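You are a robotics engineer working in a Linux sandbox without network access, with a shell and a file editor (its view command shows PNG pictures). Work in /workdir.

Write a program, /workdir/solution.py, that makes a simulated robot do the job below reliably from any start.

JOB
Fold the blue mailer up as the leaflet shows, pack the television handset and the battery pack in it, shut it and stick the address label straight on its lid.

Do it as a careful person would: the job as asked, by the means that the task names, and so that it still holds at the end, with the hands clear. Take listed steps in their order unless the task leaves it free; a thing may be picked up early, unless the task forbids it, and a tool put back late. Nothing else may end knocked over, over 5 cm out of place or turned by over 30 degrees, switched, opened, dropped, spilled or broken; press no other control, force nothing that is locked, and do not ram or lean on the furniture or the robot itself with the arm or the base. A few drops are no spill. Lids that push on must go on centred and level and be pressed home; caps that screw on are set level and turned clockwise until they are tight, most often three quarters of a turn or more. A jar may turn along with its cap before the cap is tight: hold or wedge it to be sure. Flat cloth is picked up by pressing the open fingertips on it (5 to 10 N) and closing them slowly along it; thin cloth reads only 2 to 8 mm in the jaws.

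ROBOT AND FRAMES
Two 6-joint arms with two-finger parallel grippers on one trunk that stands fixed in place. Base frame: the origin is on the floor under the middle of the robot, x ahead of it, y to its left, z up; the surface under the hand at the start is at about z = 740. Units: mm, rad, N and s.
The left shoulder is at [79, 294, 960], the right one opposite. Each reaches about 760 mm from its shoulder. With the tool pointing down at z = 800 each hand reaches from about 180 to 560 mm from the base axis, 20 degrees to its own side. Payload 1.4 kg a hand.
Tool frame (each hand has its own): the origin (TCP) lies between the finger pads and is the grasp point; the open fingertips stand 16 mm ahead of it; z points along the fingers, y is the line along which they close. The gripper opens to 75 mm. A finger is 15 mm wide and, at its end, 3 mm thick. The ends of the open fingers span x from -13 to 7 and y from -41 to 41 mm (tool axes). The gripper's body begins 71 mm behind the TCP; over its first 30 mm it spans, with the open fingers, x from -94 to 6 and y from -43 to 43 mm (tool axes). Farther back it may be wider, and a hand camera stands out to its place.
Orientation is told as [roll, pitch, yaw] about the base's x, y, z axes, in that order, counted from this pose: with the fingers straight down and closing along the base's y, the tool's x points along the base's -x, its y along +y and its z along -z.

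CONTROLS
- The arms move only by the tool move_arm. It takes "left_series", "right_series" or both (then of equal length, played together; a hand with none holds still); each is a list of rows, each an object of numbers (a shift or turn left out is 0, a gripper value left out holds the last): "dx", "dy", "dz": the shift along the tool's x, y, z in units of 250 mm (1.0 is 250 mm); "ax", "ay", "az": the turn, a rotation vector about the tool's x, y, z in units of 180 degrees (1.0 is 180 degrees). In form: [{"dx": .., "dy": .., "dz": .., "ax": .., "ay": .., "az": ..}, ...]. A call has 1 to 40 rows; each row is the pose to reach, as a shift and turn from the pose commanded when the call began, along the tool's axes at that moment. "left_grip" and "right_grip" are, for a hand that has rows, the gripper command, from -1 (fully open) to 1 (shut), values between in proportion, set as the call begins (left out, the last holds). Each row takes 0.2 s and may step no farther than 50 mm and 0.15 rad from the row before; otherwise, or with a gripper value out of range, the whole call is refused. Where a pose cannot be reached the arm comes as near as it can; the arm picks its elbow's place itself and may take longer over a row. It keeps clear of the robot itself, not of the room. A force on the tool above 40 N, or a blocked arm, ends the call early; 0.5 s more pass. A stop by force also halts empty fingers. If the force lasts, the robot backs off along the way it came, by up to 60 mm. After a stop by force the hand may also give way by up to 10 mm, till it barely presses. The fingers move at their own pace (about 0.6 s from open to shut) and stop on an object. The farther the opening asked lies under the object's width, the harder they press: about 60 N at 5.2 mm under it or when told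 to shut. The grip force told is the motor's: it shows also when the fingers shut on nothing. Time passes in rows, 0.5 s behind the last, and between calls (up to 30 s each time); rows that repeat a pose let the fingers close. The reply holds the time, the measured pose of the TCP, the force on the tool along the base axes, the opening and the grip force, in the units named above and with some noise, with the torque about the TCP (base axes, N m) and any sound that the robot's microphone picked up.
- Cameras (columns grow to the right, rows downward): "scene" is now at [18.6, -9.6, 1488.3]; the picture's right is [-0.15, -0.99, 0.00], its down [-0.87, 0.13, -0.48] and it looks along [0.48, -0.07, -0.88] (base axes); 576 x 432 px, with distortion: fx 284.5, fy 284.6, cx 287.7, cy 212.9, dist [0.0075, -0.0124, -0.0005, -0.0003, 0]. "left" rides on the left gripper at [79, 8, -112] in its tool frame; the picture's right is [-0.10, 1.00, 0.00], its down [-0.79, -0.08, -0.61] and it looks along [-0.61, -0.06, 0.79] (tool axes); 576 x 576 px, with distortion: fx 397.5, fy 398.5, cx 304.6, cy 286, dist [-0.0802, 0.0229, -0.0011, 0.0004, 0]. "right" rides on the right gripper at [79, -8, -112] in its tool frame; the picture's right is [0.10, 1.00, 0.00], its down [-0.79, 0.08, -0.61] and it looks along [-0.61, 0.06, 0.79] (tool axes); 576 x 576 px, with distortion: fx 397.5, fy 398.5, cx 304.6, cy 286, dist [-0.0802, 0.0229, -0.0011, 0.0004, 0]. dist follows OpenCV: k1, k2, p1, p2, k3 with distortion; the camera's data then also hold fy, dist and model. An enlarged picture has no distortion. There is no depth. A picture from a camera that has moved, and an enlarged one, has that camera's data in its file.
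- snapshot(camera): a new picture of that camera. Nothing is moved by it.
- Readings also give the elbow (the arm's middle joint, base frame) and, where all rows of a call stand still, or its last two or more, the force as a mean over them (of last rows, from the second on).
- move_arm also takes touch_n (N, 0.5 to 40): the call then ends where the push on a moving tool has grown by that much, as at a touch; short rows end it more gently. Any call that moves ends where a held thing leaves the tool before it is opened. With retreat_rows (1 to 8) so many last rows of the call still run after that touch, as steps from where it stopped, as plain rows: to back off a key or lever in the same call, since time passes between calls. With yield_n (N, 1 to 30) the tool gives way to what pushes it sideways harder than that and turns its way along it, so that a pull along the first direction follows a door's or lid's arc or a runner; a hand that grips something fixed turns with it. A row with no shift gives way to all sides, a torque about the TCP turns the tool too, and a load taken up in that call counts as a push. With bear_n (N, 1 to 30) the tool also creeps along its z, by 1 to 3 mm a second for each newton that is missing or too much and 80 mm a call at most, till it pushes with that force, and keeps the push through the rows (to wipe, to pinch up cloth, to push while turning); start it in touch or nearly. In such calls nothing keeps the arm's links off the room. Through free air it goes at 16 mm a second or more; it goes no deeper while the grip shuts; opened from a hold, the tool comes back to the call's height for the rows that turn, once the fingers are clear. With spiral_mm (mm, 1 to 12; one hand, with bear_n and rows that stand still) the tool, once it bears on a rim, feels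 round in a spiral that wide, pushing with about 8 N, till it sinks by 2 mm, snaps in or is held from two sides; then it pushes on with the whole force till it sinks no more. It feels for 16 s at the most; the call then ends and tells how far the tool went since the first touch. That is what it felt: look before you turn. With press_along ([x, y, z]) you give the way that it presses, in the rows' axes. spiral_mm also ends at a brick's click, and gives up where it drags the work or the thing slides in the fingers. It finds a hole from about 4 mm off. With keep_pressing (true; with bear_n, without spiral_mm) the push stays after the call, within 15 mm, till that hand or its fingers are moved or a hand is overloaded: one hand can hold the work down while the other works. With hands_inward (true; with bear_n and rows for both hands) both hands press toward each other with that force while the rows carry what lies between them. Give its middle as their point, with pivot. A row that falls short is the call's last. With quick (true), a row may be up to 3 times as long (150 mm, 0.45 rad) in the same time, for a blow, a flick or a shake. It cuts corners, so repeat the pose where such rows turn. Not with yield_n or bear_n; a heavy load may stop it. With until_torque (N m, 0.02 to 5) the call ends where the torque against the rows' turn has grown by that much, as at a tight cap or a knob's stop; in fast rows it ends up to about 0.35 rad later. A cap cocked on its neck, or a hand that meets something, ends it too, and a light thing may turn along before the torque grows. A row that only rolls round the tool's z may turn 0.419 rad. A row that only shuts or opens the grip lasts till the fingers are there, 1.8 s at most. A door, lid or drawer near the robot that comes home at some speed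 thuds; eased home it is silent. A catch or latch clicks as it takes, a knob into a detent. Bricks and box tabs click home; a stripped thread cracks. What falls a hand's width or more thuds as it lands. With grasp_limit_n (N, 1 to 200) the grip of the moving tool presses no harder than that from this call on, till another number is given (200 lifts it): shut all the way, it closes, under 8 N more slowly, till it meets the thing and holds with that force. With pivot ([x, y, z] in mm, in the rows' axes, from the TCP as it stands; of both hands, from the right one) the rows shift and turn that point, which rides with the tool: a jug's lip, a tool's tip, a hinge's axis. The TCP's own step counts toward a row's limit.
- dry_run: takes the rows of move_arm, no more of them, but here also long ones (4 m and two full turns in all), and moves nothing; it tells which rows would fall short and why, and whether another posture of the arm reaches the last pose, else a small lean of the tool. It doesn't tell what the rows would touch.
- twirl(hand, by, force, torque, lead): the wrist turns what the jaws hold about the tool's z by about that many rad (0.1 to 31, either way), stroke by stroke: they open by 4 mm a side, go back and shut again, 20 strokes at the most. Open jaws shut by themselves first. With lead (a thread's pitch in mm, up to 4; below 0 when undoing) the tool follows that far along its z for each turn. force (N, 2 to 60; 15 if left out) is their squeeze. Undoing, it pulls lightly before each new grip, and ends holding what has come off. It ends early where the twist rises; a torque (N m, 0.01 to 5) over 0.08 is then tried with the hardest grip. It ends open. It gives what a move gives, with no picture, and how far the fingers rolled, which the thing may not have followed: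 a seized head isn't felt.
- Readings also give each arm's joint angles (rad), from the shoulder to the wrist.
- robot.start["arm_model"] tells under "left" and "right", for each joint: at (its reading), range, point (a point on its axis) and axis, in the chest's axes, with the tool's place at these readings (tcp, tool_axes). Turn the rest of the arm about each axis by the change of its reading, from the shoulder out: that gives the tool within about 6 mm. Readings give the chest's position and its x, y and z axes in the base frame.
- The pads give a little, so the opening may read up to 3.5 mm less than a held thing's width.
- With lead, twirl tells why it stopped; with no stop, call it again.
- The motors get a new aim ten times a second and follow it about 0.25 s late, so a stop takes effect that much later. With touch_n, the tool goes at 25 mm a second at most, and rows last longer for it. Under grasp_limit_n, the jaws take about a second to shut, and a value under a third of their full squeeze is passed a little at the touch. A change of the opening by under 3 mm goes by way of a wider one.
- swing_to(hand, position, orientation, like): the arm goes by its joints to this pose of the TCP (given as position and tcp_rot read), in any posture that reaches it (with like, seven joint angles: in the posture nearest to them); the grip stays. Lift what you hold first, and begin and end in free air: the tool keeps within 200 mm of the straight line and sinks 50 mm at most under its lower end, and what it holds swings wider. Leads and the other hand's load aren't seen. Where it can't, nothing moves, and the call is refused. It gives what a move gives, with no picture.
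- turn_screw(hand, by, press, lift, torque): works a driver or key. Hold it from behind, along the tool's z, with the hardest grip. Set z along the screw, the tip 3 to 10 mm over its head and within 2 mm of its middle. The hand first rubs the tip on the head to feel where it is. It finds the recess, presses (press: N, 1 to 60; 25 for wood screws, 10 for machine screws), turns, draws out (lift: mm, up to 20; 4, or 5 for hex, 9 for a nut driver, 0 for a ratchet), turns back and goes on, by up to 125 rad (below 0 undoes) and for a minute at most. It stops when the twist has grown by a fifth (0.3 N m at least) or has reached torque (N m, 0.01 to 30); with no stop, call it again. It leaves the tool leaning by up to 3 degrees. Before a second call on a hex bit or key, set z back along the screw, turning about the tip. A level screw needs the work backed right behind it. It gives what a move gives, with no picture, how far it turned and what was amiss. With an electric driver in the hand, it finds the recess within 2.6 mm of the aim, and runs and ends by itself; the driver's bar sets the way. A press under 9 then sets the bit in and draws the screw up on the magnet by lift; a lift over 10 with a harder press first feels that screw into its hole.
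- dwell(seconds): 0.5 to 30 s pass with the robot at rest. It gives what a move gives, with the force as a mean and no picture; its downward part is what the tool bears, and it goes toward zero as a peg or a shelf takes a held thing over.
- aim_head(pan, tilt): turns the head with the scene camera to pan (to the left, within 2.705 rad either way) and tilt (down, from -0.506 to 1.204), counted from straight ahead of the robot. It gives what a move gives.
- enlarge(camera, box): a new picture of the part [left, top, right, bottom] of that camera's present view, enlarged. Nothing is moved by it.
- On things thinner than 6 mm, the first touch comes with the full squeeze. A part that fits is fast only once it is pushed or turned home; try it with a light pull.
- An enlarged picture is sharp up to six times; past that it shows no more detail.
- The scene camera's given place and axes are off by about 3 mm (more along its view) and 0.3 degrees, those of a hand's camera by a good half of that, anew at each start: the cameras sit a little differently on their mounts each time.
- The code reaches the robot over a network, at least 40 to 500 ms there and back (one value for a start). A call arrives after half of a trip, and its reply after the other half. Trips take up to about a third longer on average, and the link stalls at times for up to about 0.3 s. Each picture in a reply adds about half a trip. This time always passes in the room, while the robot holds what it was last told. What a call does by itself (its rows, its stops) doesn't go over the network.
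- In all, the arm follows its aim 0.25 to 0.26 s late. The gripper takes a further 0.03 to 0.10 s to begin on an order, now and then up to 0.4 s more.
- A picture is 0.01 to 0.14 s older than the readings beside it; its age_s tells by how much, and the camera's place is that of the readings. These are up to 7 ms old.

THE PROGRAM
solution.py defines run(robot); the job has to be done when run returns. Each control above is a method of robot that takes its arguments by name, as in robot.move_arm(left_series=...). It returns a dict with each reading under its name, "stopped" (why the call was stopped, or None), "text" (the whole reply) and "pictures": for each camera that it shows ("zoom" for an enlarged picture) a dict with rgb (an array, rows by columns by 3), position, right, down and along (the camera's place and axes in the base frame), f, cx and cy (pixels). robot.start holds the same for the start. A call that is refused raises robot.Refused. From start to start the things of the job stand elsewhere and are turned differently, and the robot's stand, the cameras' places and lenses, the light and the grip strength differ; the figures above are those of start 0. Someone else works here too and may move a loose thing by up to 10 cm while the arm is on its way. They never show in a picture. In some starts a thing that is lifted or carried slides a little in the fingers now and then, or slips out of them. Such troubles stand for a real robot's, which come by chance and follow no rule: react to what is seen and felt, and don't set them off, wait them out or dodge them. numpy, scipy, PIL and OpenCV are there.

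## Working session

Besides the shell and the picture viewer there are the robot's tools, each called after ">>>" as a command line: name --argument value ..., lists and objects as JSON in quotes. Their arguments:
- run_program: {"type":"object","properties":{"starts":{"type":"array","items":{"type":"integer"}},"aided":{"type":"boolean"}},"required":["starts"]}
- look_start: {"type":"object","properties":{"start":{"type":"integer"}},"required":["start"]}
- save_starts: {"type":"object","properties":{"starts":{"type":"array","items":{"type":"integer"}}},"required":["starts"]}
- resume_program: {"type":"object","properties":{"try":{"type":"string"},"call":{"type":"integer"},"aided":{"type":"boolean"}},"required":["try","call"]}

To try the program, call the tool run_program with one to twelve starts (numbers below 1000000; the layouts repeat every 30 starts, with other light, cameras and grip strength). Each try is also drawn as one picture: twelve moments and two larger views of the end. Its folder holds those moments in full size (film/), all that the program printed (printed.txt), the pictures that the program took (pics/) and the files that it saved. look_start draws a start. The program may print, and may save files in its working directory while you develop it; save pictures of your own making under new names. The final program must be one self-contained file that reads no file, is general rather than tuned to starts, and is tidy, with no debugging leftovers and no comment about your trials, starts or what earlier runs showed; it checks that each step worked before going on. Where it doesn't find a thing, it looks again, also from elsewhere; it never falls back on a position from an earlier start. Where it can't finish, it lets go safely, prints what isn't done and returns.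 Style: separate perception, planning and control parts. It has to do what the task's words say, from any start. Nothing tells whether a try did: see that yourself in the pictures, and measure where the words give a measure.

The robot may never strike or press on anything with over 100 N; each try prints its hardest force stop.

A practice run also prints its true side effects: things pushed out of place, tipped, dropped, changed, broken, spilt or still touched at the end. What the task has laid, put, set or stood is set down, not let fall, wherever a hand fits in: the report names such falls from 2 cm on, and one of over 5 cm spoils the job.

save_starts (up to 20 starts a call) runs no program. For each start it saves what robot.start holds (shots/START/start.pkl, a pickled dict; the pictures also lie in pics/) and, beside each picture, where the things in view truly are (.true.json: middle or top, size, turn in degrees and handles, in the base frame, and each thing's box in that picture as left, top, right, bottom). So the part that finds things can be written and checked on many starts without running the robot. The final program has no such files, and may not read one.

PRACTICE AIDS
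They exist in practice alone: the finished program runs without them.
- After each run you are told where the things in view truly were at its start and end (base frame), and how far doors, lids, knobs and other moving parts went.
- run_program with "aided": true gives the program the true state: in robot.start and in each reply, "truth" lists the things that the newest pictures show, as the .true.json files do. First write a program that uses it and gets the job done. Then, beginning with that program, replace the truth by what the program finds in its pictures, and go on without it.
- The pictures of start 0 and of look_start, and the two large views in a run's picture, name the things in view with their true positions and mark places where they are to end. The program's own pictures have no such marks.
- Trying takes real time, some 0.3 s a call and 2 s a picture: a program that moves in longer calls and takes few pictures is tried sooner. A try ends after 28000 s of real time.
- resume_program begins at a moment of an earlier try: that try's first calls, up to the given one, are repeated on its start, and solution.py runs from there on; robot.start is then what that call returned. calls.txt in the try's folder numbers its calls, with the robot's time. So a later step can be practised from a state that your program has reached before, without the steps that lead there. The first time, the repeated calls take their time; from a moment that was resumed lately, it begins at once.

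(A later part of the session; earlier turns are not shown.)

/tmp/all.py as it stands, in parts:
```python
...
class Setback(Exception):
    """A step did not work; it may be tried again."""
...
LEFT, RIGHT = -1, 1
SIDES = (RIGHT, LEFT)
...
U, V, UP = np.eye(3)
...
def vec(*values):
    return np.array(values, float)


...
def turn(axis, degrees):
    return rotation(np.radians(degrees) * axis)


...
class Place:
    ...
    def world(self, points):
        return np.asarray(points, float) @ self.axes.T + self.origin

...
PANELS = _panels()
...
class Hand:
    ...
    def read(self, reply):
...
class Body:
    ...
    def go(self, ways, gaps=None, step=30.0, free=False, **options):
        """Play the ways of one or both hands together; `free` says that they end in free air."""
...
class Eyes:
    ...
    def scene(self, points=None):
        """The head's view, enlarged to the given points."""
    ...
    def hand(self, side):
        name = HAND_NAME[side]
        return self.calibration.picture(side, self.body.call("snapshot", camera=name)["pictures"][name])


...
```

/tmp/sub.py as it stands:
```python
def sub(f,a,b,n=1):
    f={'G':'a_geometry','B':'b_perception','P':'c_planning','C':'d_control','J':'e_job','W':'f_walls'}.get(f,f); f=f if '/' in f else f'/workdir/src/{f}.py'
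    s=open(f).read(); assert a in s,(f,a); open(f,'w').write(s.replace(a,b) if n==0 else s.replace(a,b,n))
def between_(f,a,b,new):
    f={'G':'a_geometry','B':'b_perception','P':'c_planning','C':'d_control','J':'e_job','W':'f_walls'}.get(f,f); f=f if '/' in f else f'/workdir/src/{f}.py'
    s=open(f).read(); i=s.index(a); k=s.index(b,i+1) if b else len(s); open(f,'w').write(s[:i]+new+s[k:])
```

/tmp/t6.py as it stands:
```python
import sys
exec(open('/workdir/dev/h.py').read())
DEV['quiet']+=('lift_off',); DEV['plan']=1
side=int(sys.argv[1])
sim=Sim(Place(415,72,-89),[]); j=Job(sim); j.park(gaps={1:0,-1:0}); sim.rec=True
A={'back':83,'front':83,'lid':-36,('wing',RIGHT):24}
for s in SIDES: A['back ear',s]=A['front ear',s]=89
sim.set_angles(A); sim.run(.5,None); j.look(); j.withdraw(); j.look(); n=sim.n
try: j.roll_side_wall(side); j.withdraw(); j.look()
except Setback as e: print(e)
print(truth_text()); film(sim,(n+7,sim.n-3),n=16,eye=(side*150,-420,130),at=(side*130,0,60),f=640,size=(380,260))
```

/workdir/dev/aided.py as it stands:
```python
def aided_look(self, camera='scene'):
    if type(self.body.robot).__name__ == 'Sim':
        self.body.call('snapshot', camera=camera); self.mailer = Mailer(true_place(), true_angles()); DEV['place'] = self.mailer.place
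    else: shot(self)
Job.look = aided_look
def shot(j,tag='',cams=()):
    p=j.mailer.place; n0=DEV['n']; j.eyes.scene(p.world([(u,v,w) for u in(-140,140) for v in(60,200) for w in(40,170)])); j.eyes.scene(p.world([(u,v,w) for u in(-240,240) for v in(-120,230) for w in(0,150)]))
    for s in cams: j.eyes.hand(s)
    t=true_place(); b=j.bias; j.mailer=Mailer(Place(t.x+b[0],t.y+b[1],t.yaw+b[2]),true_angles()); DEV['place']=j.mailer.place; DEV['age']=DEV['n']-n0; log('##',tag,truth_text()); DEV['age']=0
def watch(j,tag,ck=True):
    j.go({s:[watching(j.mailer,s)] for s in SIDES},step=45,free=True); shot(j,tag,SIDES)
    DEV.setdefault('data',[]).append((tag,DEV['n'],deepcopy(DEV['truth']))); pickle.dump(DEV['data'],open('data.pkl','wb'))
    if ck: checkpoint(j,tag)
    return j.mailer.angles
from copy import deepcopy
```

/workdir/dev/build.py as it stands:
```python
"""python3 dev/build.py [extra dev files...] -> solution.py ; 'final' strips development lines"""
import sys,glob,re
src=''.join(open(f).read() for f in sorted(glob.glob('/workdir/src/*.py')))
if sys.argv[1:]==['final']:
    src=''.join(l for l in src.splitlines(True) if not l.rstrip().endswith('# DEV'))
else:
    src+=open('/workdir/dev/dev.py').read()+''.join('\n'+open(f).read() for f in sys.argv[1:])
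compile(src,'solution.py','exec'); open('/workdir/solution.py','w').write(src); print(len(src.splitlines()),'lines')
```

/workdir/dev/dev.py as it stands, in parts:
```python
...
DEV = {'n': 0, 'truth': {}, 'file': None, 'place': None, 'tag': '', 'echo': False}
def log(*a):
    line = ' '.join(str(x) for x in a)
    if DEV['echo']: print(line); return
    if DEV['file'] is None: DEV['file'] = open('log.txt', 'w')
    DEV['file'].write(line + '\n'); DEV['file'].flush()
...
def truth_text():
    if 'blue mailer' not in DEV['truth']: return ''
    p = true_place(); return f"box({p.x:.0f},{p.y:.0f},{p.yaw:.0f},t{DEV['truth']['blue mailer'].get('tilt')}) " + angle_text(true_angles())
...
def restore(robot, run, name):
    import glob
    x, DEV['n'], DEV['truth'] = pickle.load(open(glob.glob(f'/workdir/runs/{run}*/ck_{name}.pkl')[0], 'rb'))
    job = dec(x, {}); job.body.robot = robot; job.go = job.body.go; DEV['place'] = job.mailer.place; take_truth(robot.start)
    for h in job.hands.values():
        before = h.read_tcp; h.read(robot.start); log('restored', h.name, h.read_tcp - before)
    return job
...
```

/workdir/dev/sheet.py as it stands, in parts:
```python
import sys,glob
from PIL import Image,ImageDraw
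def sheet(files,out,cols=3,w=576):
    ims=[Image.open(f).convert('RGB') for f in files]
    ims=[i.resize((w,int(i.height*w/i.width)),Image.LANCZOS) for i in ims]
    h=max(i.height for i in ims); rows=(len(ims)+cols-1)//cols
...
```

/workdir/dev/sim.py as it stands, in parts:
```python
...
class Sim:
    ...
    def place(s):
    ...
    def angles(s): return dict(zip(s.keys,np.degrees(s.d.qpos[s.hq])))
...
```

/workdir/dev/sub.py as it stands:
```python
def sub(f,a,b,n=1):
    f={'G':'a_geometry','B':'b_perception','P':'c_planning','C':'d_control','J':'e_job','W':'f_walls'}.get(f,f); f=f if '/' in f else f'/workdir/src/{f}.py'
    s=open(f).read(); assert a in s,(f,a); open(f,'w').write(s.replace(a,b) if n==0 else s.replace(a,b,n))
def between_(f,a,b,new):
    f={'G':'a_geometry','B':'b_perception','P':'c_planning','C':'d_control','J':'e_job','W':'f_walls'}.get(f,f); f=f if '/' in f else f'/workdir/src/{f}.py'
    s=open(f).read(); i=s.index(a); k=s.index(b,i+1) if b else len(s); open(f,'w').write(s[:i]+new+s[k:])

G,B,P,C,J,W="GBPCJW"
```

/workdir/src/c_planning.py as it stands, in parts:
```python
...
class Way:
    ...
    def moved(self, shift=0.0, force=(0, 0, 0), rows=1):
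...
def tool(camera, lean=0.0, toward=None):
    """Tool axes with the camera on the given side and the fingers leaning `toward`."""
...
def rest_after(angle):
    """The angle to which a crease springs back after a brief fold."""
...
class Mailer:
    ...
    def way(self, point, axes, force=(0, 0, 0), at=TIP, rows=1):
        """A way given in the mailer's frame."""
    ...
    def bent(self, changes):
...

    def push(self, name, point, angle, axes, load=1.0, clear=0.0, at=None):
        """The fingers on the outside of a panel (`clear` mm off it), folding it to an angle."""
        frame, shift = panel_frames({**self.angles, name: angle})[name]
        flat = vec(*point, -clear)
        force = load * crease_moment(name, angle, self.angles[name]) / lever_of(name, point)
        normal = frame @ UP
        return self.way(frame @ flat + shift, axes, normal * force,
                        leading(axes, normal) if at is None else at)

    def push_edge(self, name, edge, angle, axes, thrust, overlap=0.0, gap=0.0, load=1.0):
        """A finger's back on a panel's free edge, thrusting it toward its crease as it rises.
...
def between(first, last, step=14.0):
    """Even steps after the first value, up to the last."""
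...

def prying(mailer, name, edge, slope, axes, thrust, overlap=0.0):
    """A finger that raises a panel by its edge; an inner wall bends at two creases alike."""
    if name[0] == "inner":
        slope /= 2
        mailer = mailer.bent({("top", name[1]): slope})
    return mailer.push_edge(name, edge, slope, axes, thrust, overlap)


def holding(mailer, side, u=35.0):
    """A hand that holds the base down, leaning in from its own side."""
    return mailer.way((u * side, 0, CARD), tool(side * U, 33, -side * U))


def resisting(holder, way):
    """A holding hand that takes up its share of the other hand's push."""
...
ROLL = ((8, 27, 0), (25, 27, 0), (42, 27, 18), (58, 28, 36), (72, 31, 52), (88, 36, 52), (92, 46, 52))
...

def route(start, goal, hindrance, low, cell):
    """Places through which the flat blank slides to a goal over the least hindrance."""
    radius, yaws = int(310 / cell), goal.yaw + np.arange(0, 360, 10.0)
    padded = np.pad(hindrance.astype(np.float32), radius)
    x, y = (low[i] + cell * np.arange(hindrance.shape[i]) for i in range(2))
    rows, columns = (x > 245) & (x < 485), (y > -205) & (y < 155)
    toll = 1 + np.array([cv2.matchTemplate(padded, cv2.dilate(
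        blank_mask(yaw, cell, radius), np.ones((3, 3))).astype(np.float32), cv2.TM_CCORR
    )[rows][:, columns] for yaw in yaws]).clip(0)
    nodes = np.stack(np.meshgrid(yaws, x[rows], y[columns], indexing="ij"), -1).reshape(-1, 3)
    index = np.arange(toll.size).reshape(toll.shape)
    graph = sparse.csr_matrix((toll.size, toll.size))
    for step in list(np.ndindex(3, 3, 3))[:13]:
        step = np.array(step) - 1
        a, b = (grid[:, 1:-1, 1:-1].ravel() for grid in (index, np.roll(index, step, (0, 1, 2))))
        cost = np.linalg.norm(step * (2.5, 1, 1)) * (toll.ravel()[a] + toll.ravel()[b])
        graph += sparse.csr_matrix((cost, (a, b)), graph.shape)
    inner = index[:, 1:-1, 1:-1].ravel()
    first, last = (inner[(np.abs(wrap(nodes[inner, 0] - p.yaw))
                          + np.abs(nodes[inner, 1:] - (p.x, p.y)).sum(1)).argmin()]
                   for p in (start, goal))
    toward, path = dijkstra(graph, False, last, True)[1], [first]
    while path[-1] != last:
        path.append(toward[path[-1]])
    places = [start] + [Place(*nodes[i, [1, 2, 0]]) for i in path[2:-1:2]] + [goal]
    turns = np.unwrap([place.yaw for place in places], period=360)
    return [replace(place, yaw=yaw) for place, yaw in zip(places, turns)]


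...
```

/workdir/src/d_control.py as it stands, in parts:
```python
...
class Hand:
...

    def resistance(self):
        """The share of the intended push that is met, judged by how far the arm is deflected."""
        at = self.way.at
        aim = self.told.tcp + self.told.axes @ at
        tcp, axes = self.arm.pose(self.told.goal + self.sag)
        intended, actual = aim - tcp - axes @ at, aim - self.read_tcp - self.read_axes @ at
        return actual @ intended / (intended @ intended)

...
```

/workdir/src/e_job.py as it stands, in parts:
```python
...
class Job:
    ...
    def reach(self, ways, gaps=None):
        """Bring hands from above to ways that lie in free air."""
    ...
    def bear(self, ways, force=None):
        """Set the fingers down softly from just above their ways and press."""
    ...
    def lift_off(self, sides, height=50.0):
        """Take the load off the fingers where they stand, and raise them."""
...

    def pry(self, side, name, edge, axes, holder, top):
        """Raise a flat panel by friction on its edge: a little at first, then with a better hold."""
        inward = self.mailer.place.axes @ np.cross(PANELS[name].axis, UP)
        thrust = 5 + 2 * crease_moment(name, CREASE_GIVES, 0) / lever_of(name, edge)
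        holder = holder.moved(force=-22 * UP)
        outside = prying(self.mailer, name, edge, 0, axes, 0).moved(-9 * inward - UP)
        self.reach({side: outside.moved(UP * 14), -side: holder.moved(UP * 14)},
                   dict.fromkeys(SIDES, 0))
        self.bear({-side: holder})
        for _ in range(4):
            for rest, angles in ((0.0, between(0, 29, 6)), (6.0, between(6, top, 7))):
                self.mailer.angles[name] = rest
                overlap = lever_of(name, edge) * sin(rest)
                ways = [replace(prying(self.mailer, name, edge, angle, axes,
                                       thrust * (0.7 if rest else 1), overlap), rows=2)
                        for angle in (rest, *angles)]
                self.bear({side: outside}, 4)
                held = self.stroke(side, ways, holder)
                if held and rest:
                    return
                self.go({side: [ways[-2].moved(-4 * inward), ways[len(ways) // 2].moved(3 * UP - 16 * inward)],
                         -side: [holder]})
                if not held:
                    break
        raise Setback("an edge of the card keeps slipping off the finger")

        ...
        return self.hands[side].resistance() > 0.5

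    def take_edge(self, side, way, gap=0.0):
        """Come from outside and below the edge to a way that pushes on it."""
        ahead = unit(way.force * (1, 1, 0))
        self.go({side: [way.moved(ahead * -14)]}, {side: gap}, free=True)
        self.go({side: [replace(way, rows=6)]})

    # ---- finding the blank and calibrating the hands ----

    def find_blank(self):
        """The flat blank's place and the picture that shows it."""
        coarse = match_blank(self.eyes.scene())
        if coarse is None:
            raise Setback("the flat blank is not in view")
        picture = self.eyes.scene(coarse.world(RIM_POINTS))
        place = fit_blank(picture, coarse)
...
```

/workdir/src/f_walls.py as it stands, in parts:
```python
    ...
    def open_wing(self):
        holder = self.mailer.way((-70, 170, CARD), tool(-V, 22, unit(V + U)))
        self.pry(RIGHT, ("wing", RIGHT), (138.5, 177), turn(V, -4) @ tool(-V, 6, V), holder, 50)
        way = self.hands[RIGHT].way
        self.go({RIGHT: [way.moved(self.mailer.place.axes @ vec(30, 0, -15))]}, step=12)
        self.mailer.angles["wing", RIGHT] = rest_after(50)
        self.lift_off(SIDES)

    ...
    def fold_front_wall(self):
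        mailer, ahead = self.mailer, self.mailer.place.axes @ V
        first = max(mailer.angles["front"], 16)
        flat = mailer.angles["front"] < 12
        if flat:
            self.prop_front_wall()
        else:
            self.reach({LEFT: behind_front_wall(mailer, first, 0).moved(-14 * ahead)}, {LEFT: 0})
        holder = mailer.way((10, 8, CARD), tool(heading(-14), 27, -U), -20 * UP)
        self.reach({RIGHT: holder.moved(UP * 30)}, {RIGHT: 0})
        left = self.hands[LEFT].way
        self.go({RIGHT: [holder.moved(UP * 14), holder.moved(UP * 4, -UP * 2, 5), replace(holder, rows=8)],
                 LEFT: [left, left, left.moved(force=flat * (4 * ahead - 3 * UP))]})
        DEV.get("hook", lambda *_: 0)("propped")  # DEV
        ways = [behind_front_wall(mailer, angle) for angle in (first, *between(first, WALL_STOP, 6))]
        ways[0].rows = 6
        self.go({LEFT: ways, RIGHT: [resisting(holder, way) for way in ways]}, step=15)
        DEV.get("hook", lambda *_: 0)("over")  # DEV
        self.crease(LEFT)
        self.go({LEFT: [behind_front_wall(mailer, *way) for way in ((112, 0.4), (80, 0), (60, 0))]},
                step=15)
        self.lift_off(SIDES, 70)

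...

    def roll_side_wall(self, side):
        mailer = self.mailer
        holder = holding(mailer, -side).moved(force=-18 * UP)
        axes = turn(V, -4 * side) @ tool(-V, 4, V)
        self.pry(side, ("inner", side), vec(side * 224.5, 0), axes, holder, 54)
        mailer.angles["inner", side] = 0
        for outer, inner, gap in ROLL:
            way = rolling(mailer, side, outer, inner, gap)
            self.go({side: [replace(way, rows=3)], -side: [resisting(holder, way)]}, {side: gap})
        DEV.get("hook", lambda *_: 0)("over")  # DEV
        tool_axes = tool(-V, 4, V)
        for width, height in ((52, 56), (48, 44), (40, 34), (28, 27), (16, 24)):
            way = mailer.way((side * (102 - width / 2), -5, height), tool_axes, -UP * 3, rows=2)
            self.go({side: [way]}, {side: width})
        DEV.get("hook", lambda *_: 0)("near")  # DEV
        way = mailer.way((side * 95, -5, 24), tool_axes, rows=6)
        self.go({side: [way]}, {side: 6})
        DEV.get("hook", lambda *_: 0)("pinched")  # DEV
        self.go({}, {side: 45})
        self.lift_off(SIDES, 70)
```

View /workdir/pics/s.png

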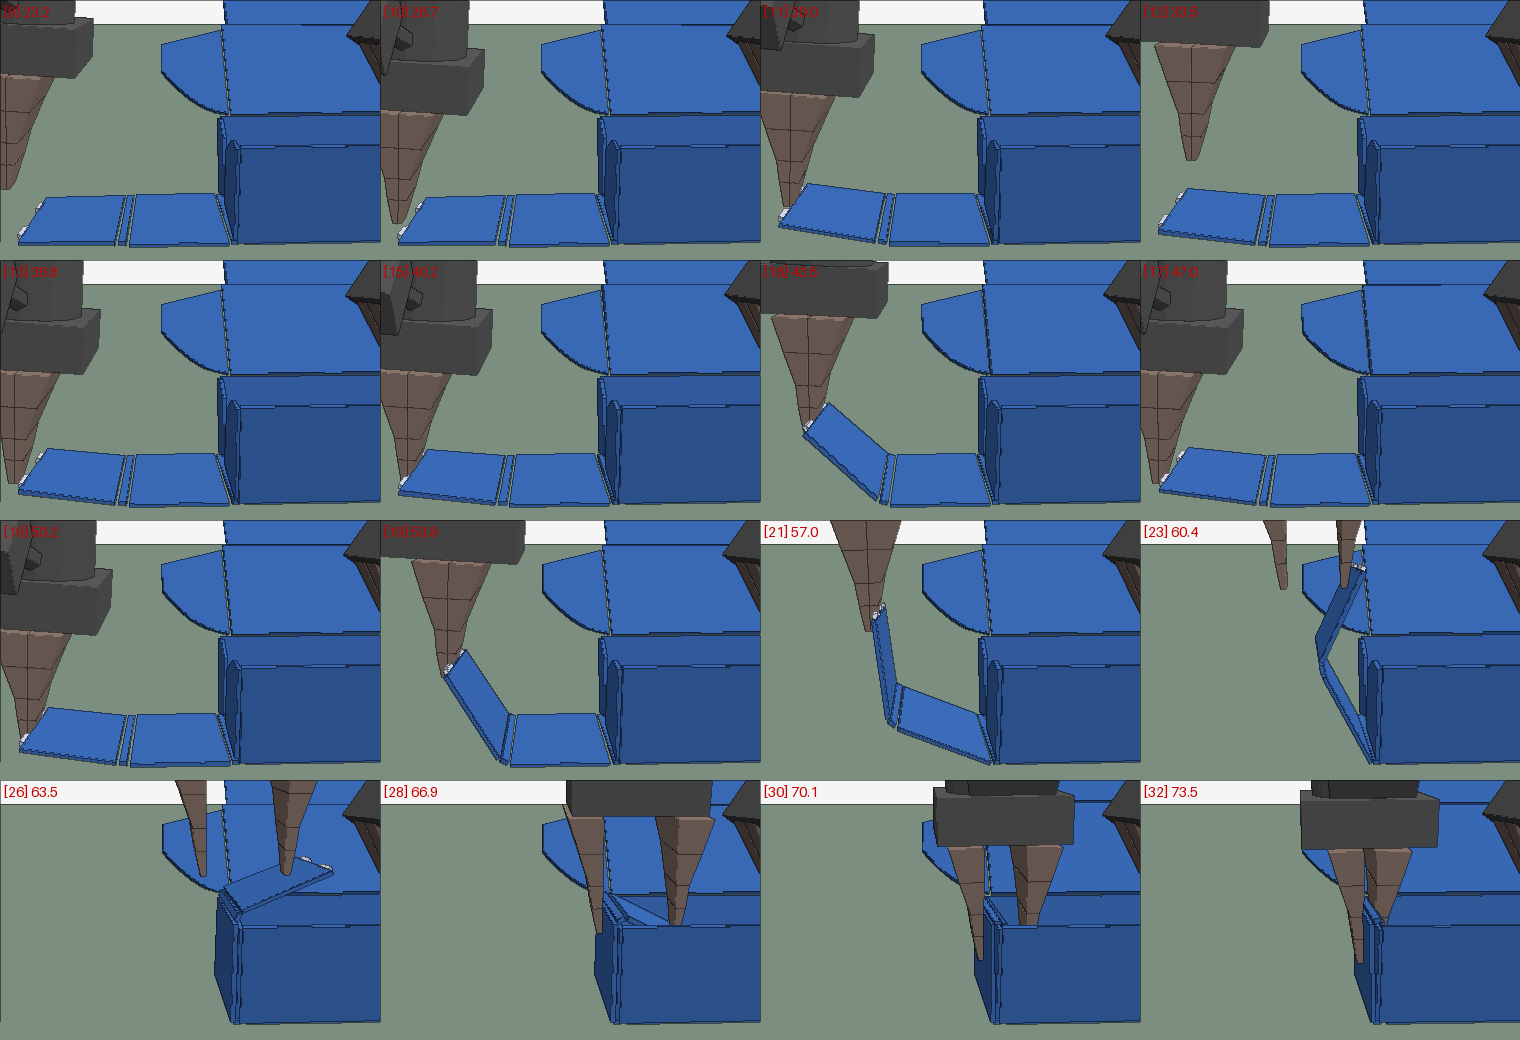

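```bash
cd /workdir && cat > /tmp/ed.py <<'EOF'
exec(open('/workdir/dev/sub.py').read())
between_(J,'''    def pry(''','''    def take_edge''','''    def pry(self, side, name, edge, axes, holder, top):
        """Raise a flat panel by friction on its edge, so that it rests clear of the table."""
        inward = self.mailer.place.axes @ np.cross(PANELS[name].axis, UP)
        ways = [replace(prying(self.mailer, name, edge, slope, axes), rows=2)
                for slope in (0, 0, *between(0, top, 6))]
        outside = ways[0].moved(-9 * inward - UP)
        holder = holder.moved(force=-20 * UP)
        self.reach({side: outside.moved(UP * 14), -side: holder.moved(UP * 14)},
                   dict.fromkeys(SIDES, 0))
        self.bear({-side: holder})
        for _ in range(4):
            self.bear({side: outside}, 4)
            self.go({side: [ways[0].moved(force=ways[0].force - 4 * UP, rows=9)],
                     -side: [resisting(holder, ways[0])]})
            DEV["chunk"] = DEV.get("pry chunk", 40)  # DEV
            self.go({side: ways, -side: [resisting(holder, way) for way in ways]})
            held = self.hands[side].push() @ inward > 1.3
            self.go({side: [ways[-2].moved(-5 * inward), ways[5].moved(-16 * inward)], -side: [holder]})
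            if held:
                return
        raise Setback("an edge of the card keeps slipping off the finger")

''')
between_(C,'    def resistance','    def push','')
between_(P,'def prying','def holding','''def prying(mailer, name, edge, slope, axes):
    """A finger that raises a panel by its edge; an inner wall bends at two creases alike."""
    mailer, thrust = mailer.bent({name: 0.0}), np.interp(slope, (20, 55), (9.5, 4))
    if name[0] == "inner":
        slope /= 2
        mailer = mailer.bent({("top", name[1]): slope})
    return mailer.push_edge(name, edge, slope, axes, thrust)


''')
sub(W,'''        way = self.hands[RIGHT].way
        self.go({RIGHT: [way.moved(self.mailer.place.axes @ vec(30, 0, -15))]}, step=12)
''','',1)
between_(P,'ROLL = ','def route','''ROLL = ((0, 9), (0, 18), (6, 27), (25, 27), (50, 27), (72, 31), (88, 36), (92, 46))


def rolling(mailer, side, outer, inner, gap):
    """The leading one of the open fingers on the inner wall, as a side wall is rolled over."""
    state = mailer.bent({("outer", side): outer, ("top", side): inner, ("inner", side): 9})
    thrust = np.interp(outer, (0, 25), (3.5, 2))
    return state.push_edge(("inner", side), vec(side * 224.5, -5), inner, tool(-V, 4, V), thrust, 17, gap)


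''')
between_(W,'''        self.pry(side, ("inner", side)''','''        DEV.get("hook", lambda *_: 0)("over")  # DEV
        tool_axes''','''        self.pry(side, ("inner", side), vec(side * 224.5, 0), axes, holder, 62)
        ways = [rolling(mailer, side, *angles, 52) for angles in ROLL]
        self.take_edge(side, ways[0], 52)
        DEV["chunk"] = DEV.get("roll chunk", 40)  # DEV
        self.go({side: ways, -side: [resisting(holder, way) for way in ways]}, step=10)
''')
EOF
python3 /tmp/ed.py; python3 /tmp/t6.py 1 2>&1 | cut -c1-220 | tail -n +5
cat > dev/r6.py <<'EOF'
@guarded
def run(robot):
    DEV['quiet']=('scene','hand','park','checkpoint','lift_off','bear','watch','calibrate','reach'); DEV['plan']=1
    j=restore(robot,'060','ears')
    def hook(tag):
        p=j.mailer.place; j.eyes.scene(p.world([(u,v,w) for u in(0,200) for v in(-70,70) for w in(0,100)])); j.eyes.hand(RIGHT); log('##',tag,truth_text())
    DEV['hook']=hook; DEV['pry chunk']=6; DEV['roll chunk']=4
    j.roll_side_wall(RIGHT); watch(j,'right')
EOF
python3 dev/build.py dev/aided.py dev/r6.py
```

```text
[8] pry<roll_side_wall t=18 |r[228   1   1] P[-9.5 -0.1 -4.2] g-0 plan[227   0   0][-9  0 -4]    L.f+0>base0:12 L.f-0>base0:12 R.f+0>table:7,innerR:10
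[9] pry<roll_side_wall t=24 |r[174   5  57] P[-0.1 -0.2 -2.1] g-0 plan[196   0  56][-4  0 -3] |l[-32   1   6] P[  1.7   0.3 -19.9] g-0 plan[-35   0   2][  2   0 -20]    L.f+0>base0:12 L.f-0>base0:13 R.f+0>table:0,innerR:
[10] pry<roll_side_wall t=26 |r[241   1  25] P[-0.  -0.1 -0.5] g-0 plan[239   0  24][0 0 0]    L.f+0>base0:11 L.f-0>base0:13
[12] pry<roll_side_wall t=31 |r[227   1   1] P[-9.4 -0.1 -4.2] g-0 plan[227   0   0][-9  0 -4]    L.f+0>base0:11 L.f-0>base0:13 R.f+0>table:19,innerR:10
[13] pry<roll_side_wall t=37 |r[174   5  57] P[-0.1 -0.2 -2.1] g-0 plan[196   0  56][-4  0 -3]    L.f+0>base0:12 L.f-0>base0:13 R.f+0>table:0,innerR:10
[14] pry<roll_side_wall t=39 |r[241   1  25] P[-0.  -0.1 -0.5] g-0 plan[239   0  24][0 0 0] |l[-30   1   6] P[ -0.6   0.2 -19.6] g-0 plan[-35   0   2][  0   0 -20]    L.f+0>base0:10 L.f-0>base0:12
[16] pry<roll_side_wall t=44 |r[227   1   1] P[-9.4 -0.1 -4.2] g-0 plan[227   0   0][-9  0 -4] box(415,73,-89,t0)   L.f+0>base0:10 L.f-0>base0:12 R.f+0>table:19,innerR:10
[17] pry<roll_side_wall t=50 |r[174   5  57] P[-0.1 -0.2 -2.1] g-0 plan[196   0  56][-4  0 -3]    L.f+0>base0:11 L.f-0>base0:13 R.f+0>table:0,innerR:10
[18] pry<roll_side_wall t=52 |r[241   1  25] P[-0.  -0.1 -0.5] g-0 plan[239   0  24][0 0 0]    L.f+0>base0:11 L.f-0>base0:13
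[20] pry<roll_side_wall t=57 |r[227   1   1] P[-9.3 -0.1 -4.2] g-0 plan[227   0   0][-9  0 -4]    L.f+0>base0:11 L.f-0>base0:13 R.f+0>table:19,innerR:10
[21] pry<roll_side_wall t=63 |r[174   5  57] P[-0.1 -0.2 -2.1] g-0 plan[196   0  56][-4  0 -3] |l[-28   1   6] P[  0.8   0.  -19.1] g-0 plan[-35   0   2][  2   0 -20]    L.f+0>base0:11 L.f-0>base0:13 R.f+0>table:0,innerR
[22] pry<roll_side_wall t=65 |r[241   1  25] P[-0.  -0.1 -0.5] g-0 plan[239   0  24][0 0 0]    L.f+0>base0:10 L.f-0>base0:13
an edge of the card keeps slipping off the finger
box(415,73,-89,t0) F=83 B=79 L=-38 Rfe=89 Rbe=89 Rw=24 Lfe=89 Lbe=89
1567 lines
```

>>> resume_program --try "060_start19" --call 208 --aided true

```text
start 19: the program ran to its end; ended at 549 s after 39 calls; force stops 0; side effects: none; picture: runs/061_start19/film.png
truly, at the start (base frame, mm): blue mailer middle [344.0, -33.0, 741.0], turned -100.0 degrees; television handset middle [586.0, 404.0, 749.0], turned -23.0 degrees; blue mailer inside top [348.0, -34.0, 743.0], turned -100.0 degrees; battery pack middle [577.0, 236.0, 748.0], turned 178.0 degrees; address label middle [426.0, -299.0, 815.0], turned -80.0 degrees; blue mailer right outer wall middle [321.0, -160.0, 741.0], turned to -0.0 degrees (shut 90.0, open 0.0); blue mailer right front ear middle [241.0, -135.0, 741.0], turned to -0.0 degrees (shut 90.0, open 0.0); blue mailer right wall top middle [315.0, -193.0, 741.0], turned to 0.0 degrees (shut 90.0, open 0.0); blue mailer front wall middle [261.0, -18.0, 741.0], turned to -0.0 degrees (shut 90.0, open 0.0); blue mailer right back ear middle [405.0, -165.0, 741.0], turned to 0.0 degrees (shut 90.0, open 0.0); blue mailer right inner wall middle [310.0, -226.0, 741.0], turned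 to 0.0 degrees (shut 90.0, open 0.0); blue mailer back wall middle [427.0, -48.0, 741.0], turned to -0.0 degrees (shut 90.0, open 0.0); blue mailer left front ear middle [283.0, 98.0, 741.0], turned to -0.0 degrees (shut 90.0, open 0.0); blue mailer left inner wall middle [379.0, 160.0, 741.0], turned to 0.0 degrees (shut 90.0, open 0.0); blue mailer left wall top middle [373.0, 127.0, 741.0], turned to 0.0 degrees (shut 90.0, open 0.0); blue mailer left outer wall middle [367.0, 94.0, 741.0], turned to -0.0 degrees (shut 90.0, open 0.0)
truly, at the end (base frame, mm): blue mailer middle [414.0, 72.0, 741.0], turned -86.0 degrees; television handset middle [586.0, 404.0, 749.0], turned -23.0 degrees; blue mailer inside top [418.0, 72.0, 743.0], turned -86.0 degrees; battery pack middle [577.0, 236.0, 748.0], turned 178.0 degrees; address label middle [426.0, -299.0, 815.0], turned -80.0 degrees; blue mailer right inner wall middle [429.0, -124.0, 746.0], turned to -0.4 degrees (shut 90.0, open 0.0); blue mailer left inner wall middle [399.0, 267.0, 742.0], turned to 0.2 degrees (shut 90.0, open 0.0); blue mailer left wall top middle [402.0, 234.0, 742.0], turned to 0.7 degrees (shut 90.0, open 0.0); label feeder middle [465.0, -292.0, 777.0], turned -80.0 degrees; blue mailer right wall top middle [427.0, -91.0, 742.0], turned to 7.2 degrees (shut 90.0, open 0.0); blue mailer left front ear middle [347.0, 186.0, 770.0], turned to -0.6 degrees (shut 90.0, open 0.0); blue mailer right front ear middle [387.0, -33.0, 773.0], turned to 72.7 degrees (shut 90.0, open 0.0); blue mailer left outer wall middle [404.0, 200.0, 742.0], turned to 0.0 degrees (shut 90.0, open 0.0); blue mailer right outer wall middle [424.0, -57.0, 742.0], turned to 0.0 degrees (shut 90.0, open 0.0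); blue mailer left back ear middle [448.0, 171.0, 777.0], turned to 87.3 degrees (shut 90.0, open 0.0); blue mailer right back ear middle [464.0, -26.0, 776.0], turned to 74.8 degrees (shut 90.0, open 0.0)
truly, parts that move: blue mailer right outer wall turns from 90 (shut) to 0 (open) degrees: -0 at the start, -0.1 to 9.1 on the way, 0 at the end; blue mailer right front ear turns from 90 (shut) to 0 (open) degrees: -0 at the start, -10.2 to 150.3 on the way, 72.7 at the end; blue mailer right wall top turns from 90 (shut) to 0 (open) degrees: 0 at the start, 0 to 25.8 on the way, 7.2 at the end; blue mailer front wall turns from 90 (shut) to 0 (open) degrees: -0 at the start, -0 to 139.8 on the way, 82.1 at the end; blue mailer right back ear turns from 90 (shut) to 0 (open) degrees: 0 at the start, -14.3 to 148.5 on the way, 74.8 at the end; blue mailer right inner wall turns from 90 (shut) to 0 (open) degrees: 0 at the start, -0.4 to 14.7 on the way, -0.4 at the end; blue mailer back wall turns from 90 (shut) to 0 (open) degrees: -0 at the start, -0 to 96.8 on the way, 71 at the end; blue mailer left front ear turns from 90 (shut) to 0 (open) degrees: -0 at the start, -10.2 to 11.8 on the way, -0.6 at the end
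ck right 247
```

```bash
cd /workdir && cut -c1-220 runs/061*/log.txt; python3 dev/sheet.py 061 4 400 'pics/*'
```

```text
restored right [0.  0.4 0. ]
restored left [-0.5  0.4  0. ]
[212] pry<roll_side_wall t=500 |r[219  -2  -3] P[-7.9  0.7 -3.8] g0 plan[227   0   0][-10   0  -4] |l[-36  -5   0] P[  4.4  -0.2 -18.2] g0 plan[-35   0   2][  5   0 -20] box(414,72,-86,t0) F=83 B=83 L=-37 Rfe=90 Lbe=87
[213] pry<roll_side_wall t=502 |r[218  -1   6] P[-7.9  0.5 -1. ] g0 plan[227   0   6][-9  0 -1] Rbe=88 Rt=4 Ri=4
[214] pry<roll_side_wall t=504 |r[214  -1  22] P[-7.4  0.2 -1.5] g0 plan[223   0  24][-9  0 -2] Rt=12 Ri=12
[215] pry<roll_side_wall t=506 |r[210  -1  36] P[-5.3  0.1 -1.3] g0 plan[214   0  40][-6  0 -3] Ro=4 Rt=15 Ri=14
[216] pry<roll_side_wall t=508 |r[205  -1  48] P[-4.3  0.  -0.9] g0 plan[202   0  53][-4  0 -2] |l[-37  -6  -1] P[  1.5  -0.2 -18.3] g0 plan[-35   0   2][  2   0 -20] Ro=9 Rt=17
[217] pry<roll_side_wall t=509 |r[200  -1  53] P[-4.2  0.  -1.8] g0 plan[196   0  56][-4  0 -3] Ro=8 Rt=26 Ri=15
[218] pry<roll_side_wall t=511 |r[241   2  24] P[-0.4 -0.1 -0.1] g0 plan[239   0  24][0 0 0] |l[-39  -6  -1] P[ -0.1  -0.2 -19.5] g0 plan[-35   0   2][  0   0 -20] Rt=8
[219] take_edge<roll_side_wall t=512 |r[256  -2  10] P[1.6 1.  0.8] g52 plan[268  -4   3][0 0 0]
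[220] take_edge<roll_side_wall t=515 |r[248   0   6] P[-2.6 -0.  -3.2] g52 plan[254  -4   3][-3  0 -1] Rt=7
[221] roll_side_wall<run t=517 |r[235  -3  19] P[-1.2 -0.9  0.1] g52 plan[241  -4  26][-3  0 -2] |l[-37  -5   0] P[  1.3  -0.2 -16.8] g0 plan[-35   0   2][  2   0 -18]
[222] roll_side_wall<run t=518 |r[216  -2  43] P[-1.  -0.8 -0.7] g52 plan[221  -4  52][-3  0 -2]
[223] roll_side_wall<run t=520 |r[191  -1  71] P[-1.  -0.7 -0.8] g52 plan[194  -4  77][-2  0 -1]
[224] roll_side_wall<run t=521 |r[154   1  90] P[-1.  -0.7 -0.8] g52 plan[159  -5  95][-2  0 -1]
[225] roll_side_wall<run t=523 |r[121   0  88] P[-0.9 -0.7 -0.8] g52 plan[125  -5  96][-2  0 -2]
[226] roll_side_wall<run t=524 |r[97 -2 75] P[-0.8 -0.7 -1.3] g52 plan[94 -5 86][-1  0 -2]
[227] roll_side_wall<run t=526 |r[90 -3 53] P[-0.5 -1.  -0.4] g52 plan[79 -5 65][ 0  0 -3]
## over box(414,72,-86,t0) F=83 B=83 L=-37? Rfe=90 Rbe=88 Rw=25 Rt=7 Lbe=87
[230] roll_side_wall<run t=528 |r[87 -4 40] P[-0.9 -0.7  1.7] g52 plan[76 -5 56][ 0  0 -3] B=82
[231] roll_side_wall<run t=530 |r[89 -4 29] P[-0.7 -0.9  1.9] g48 plan[78 -5 44][ 0  0 -3] B=79 Rw=24
[232] roll_side_wall<run t=531 |r[94 -4 19] P[-1.1 -0.6  1.1] g40 plan[82 -5 34][ 0  0 -3] B=76
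[233] roll_side_wall<run t=532 |r[101  -5   9] P[-0.8 -0.8  2.4] g28 plan[88 -5 27][ 0  0 -3] B=73
[234] roll_side_wall<run t=534 |r[106  -6   7] P[-0.9 -0.5  2. ] g16 plan[94 -5 24][ 0  0 -3] B=71 Rfe=79 Rbe=81
## near box(414,72,-86,t0) F=83 B=71 L=-37? Rfe=79 Rbe=81 Rw=24? Rt=7 Lbe=87
[237] roll_side_wall<run t=537 |r[106  -5  13] P[-0.8 -0.8  3.5] g6 plan[95 -5 24][0 0 0] F=82 Rfe=73 Rbe=75
## pinched box(414,72,-86,t0) F=82 B=71 L=-37? Rfe=73 Rbe=75 Rw=24? Rt=7 Lbe=87
[240] roll_side_wall<run t=540 |r[105  -3  15] P[-0.7 -1.   2.9] g45 plan[95 -5 24][0 0 0]
## right box(414,72,-86,t0) F=82? B=71? L=-37? Rfe=73 Rbe=75 Rw=28? Rt=7 Lbe=87
=== checkpoint right at call 247
real time 110
/workdir/runs/061_start19 10
```

View /workdir/pics/s.png

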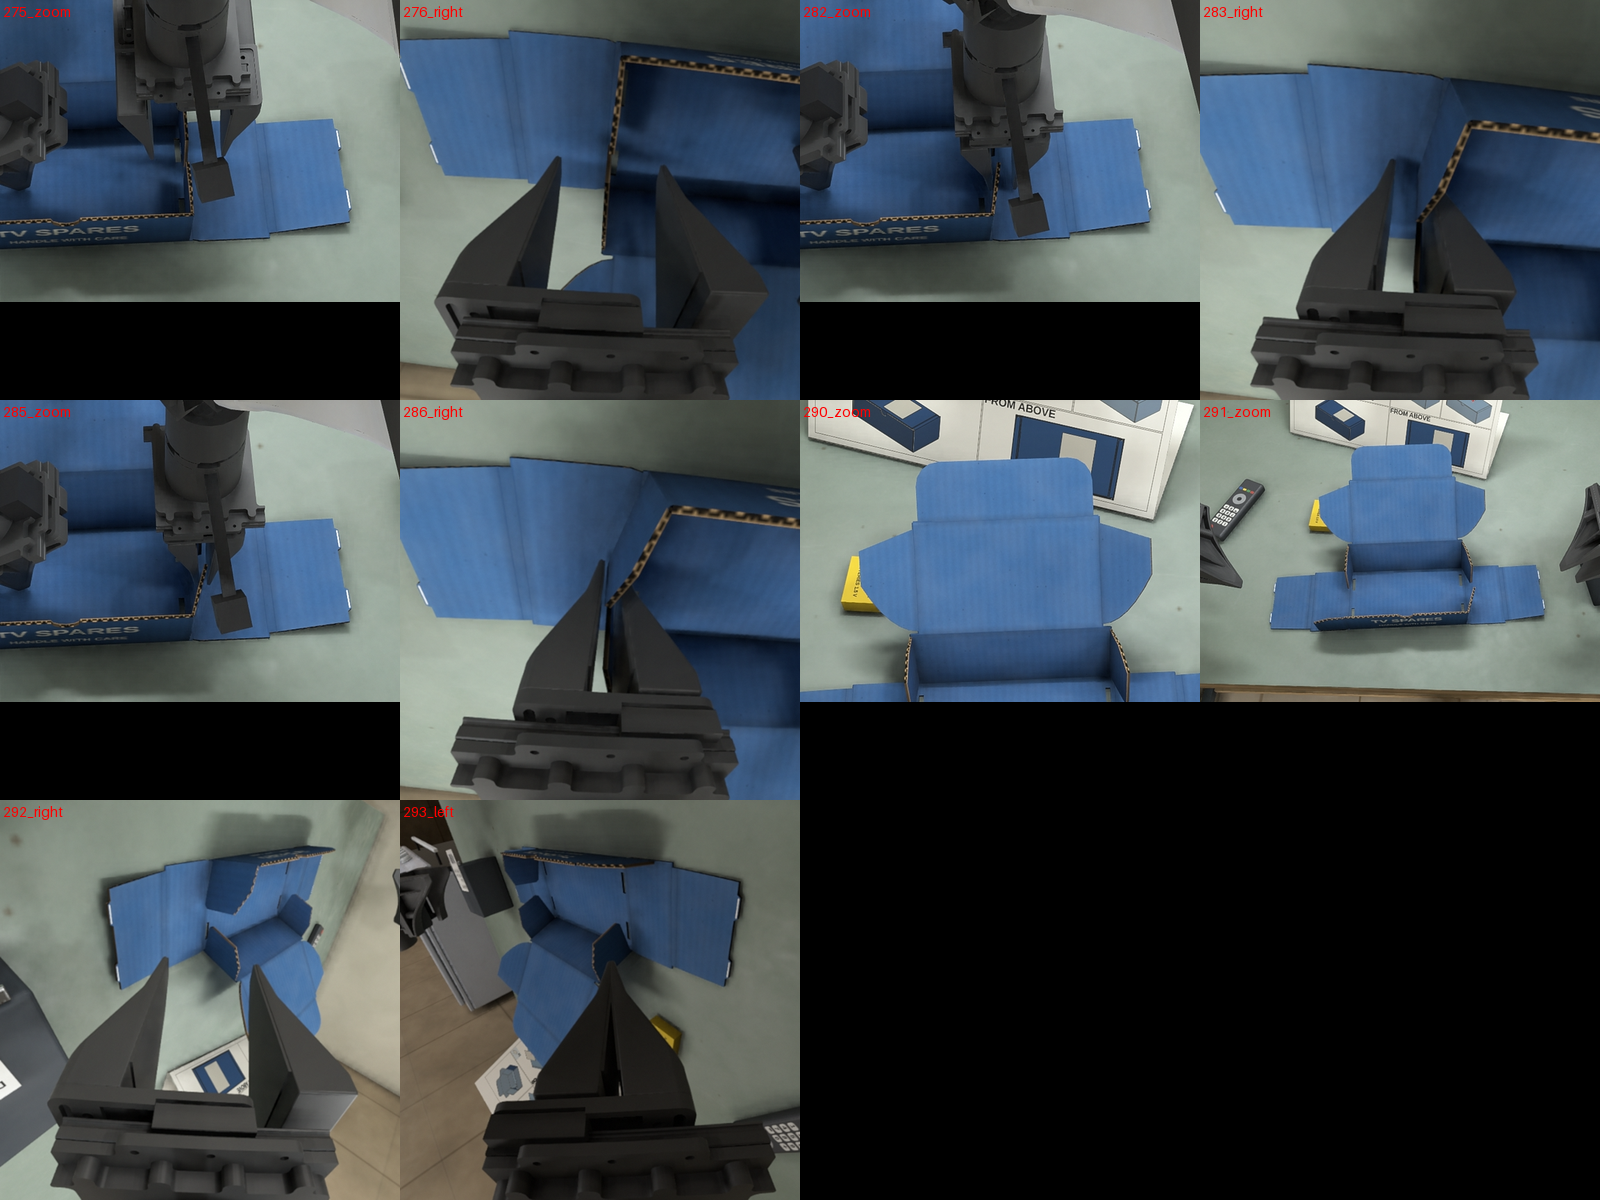

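```bash
cd /workdir && cat > /tmp/ed.py <<'EOF'
exec(open('/workdir/dev/sub.py').read())
sub(J,'''            held = self.hands[side].push() @ inward > 1.3
            self.go({side: [ways[-2].moved(-5 * inward), ways[5].moved(-16 * inward)], -side: [holder]})
            if held:
                return
''','''            if self.hands[side].push() @ inward > 1.0:
                return
            self.go({side: [ways[-1].moved(-20 * inward), outside.moved(20 * UP)], -side: [holder]})
''',1)
sub(J,'''"""Raise a flat panel by friction on its edge, so that it rests clear of the table."""''','''"""Raise a flat panel by friction on its edge, and keep the finger behind it."""''',1)
between_(J,'    def take_edge','    # ---- finding the blank','')
between_(P,'def prying','def holding','''def prying(mailer, name, edge, slope, axes):
    """A finger that raises a panel by its edge; an inner wall bends at two creases alike."""
    thrust, overlap = np.interp(slope, (25, 75), (9.5, 2)), np.interp(slope, (30, 75), (0, 16))
    mailer = mailer.bent({name: 0.0})
    if name[0] == "inner":
        slope /= 2
        mailer = mailer.bent({("top", name[1]): slope})
    return mailer.push_edge(name, edge, slope, axes, thrust, overlap)


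''')
sub(W,'''holder, 50)
        self.mailer.angles["wing", RIGHT] = rest_after(50)
''','''holder, 54)
        self.go({RIGHT: [self.hands[RIGHT].way.moved(self.mailer.place.axes @ vec(34, 0, -15))]}, step=12)
        self.mailer.angles["wing", RIGHT] = rest_after(54)
''',1)
between_(P,'ROLL = ','def route','''def at_side_wall(side, outer):
    """The axes of a hand at a side wall: it leans clear of the lid as the wall comes up."""
    return turn(V, np.interp(outer, (0, 45), (-4 * side, 0))) @ tool(-V, np.interp(outer, (0, 45), (4, 13)), V)


def rolling(mailer, side, outer, inner, gap=0.0):
    """The leading finger on the inner wall, as a side wall is rolled over."""
    state = mailer.bent({("outer", side): outer, ("top", side): inner, ("inner", side): 0})
    return state.push_edge(("inner", side), vec(side * 224.5, 0), inner, at_side_wall(side, outer), 2, 17, gap)


def tucking(mailer, side):
    """Openings and ways with which the fingers, astride a side wall, swing its inner wall down."""
    return [(gap, mailer.way((side * (102 - gap / 2), 0, height), at_side_wall(side, 90), -UP * push, rows=2))
            for gap, height, push in ((52, 56, 2), (48, 44, 2), (40, 34, 2), (28, 27, 1), (16, 24, 0))]


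''')
s=open(W).read(); s=s[:s.index('    def roll_side_wall')]+'''    def roll_side_wall(self, side):
        mailer = self.mailer
        holder = holding(mailer, -side).moved(force=-18 * UP)
        self.pry(side, ("inner", side), vec(side * 224.5, 0), at_side_wall(side, 0), holder, 74)
        DEV["chunk"] = DEV.get("roll chunk", 40)  # DEV
        self.go({side: [rolling(mailer, side, outer, 37) for outer in (6, 19, 32, 45)]}, step=10)
        DEV["chunk"] = DEV.get("roll chunk", 40)  # DEV
        self.go({side: [rolling(mailer, side, *angles, 52) for angles in ((62, 37), (76, 37), (88, 39), (92, 46))]},
                {side: 52}, step=10)
        DEV.get("hook", lambda *_: 0)("over")  # DEV
        for gap, way in tucking(mailer, side):
            self.go({side: [way]}, {side: gap})
        DEV.get("hook", lambda *_: 0)("near")  # DEV
        self.go({side: [replace(way.moved(mailer.place.axes @ U * side), rows=6)]}, {side: 6})
        DEV.get("hook", lambda *_: 0)("pinched")  # DEV
        self.go({}, {side: 30})
        self.lift_off(SIDES, 70)
'''
open(W,'w').write(s)
EOF
python3 /tmp/ed.py; python3 /tmp/t6.py 1 2>&1 | cut -c1-220 | tail -n +5;  python3 dev/build.py dev/aided.py dev/r6.py
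```

```text
[8] pry<roll_side_wall t=18 |r[228   1   1] P[-9.5 -0.1 -4.2] g-0 plan[227   0   0][-9  0 -4]    L.f+0>base0:12 L.f-0>base0:12 R.f+0>table:7,innerR:10
[9] pry<roll_side_wall t=24 |r[179   5  44] P[-0.1 -0.1 -1.3] g-0 plan[199   1  45][-4  0 -3] |l[-32   1   6] P[  1.7   0.3 -19.9] g-0 plan[-35   0   2][  2   0 -20]    L.f+0>base0:11 L.f-0>base0:12 R.f+0>table:0,innerR:
[10] pry<roll_side_wall t=26 |r[237   1  20] P[ 0.1 -0.  -0.5] g-0 plan[236   0  19][0 0 0]    L.f+0>base0:11 L.f-0>base0:13
[12] pry<roll_side_wall t=31 |r[227   1   1] P[-9.4 -0.1 -4.2] g-0 plan[227   0   0][-9  0 -4]    L.f+0>base0:11 L.f-0>base0:13 R.f+0>table:7,innerR:10
[13] pry<roll_side_wall t=37 |r[179   5  44] P[-0.1 -0.1 -1.3] g-0 plan[199   1  45][-4  0 -3] |l[-30   1   6] P[  1.3   0.2 -19.6] g-0 plan[-35   0   2][  2   0 -20]    L.f+0>base0:12 L.f-0>base0:13 R.f+0>innerR:10
[14] pry<roll_side_wall t=39 |r[237   1  20] P[ 0.1 -0.  -0.5] g-0 plan[236   0  19][0 0 0]    L.f+0>base0:10 L.f-0>base0:12
[16] pry<roll_side_wall t=44 |r[227   1   1] P[-9.4 -0.1 -4.2] g-0 plan[227   0   0][-9  0 -4] box(415,73,-89,t0)   L.f+0>base0:10 L.f-0>base0:12 R.f+0>table:7,innerR:10
[17] pry<roll_side_wall t=50 |r[179   5  44] P[-0.1 -0.1 -1.3] g-0 plan[199   1  45][-4  0 -3]    L.f+0>base0:11 L.f-0>base0:13 R.f+0>table:0,innerR:10
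[18] pry<roll_side_wall t=52 |r[237   1  20] P[ 0.1 -0.  -0.5] g-0 plan[236   0  19][0 0 0]    L.f+0>base0:11 L.f-0>base0:13
[20] pry<roll_side_wall t=57 |r[227   1   1] P[-9.4 -0.1 -4.2] g-0 plan[227   0   0][-9  0 -4]    L.f+0>base0:11 L.f-0>base0:13 R.f+0>table:7,innerR:10
[21] pry<roll_side_wall t=63 |r[179   5  44] P[-0.1 -0.1 -1.3] g-0 plan[199   1  45][-4  0 -3] |l[-28   1   6] P[  0.8   0.  -19. ] g-0 plan[-35   0   2][  2   0 -20]    L.f+0>base0:10 L.f-0>base0:13 R.f+0>table:0,innerR
[22] pry<roll_side_wall t=65 |r[237   1  20] P[ 0.1 -0.  -0.5] g-0 plan[236   0  19][0 0 0]    L.f+0>base0:10 L.f-0>base0:13
an edge of the card keeps slipping off the finger
box(415,73,-89,t0) F=83 B=79 L=-38 Rfe=89 Rbe=89 Rw=24 Lfe=89 Lbe=89
1569 linesTraceback (most recent call last):
  File "/tmp/ed.py", line 47, in <module>
    s=open(W).read(); s=s[:s.index('    def roll_side_wall')]+'''    def roll_side_wall(self, side):
      ~~~~^^^
FileNotFoundError: [Errno 2] No such file or directory: 'W'
```

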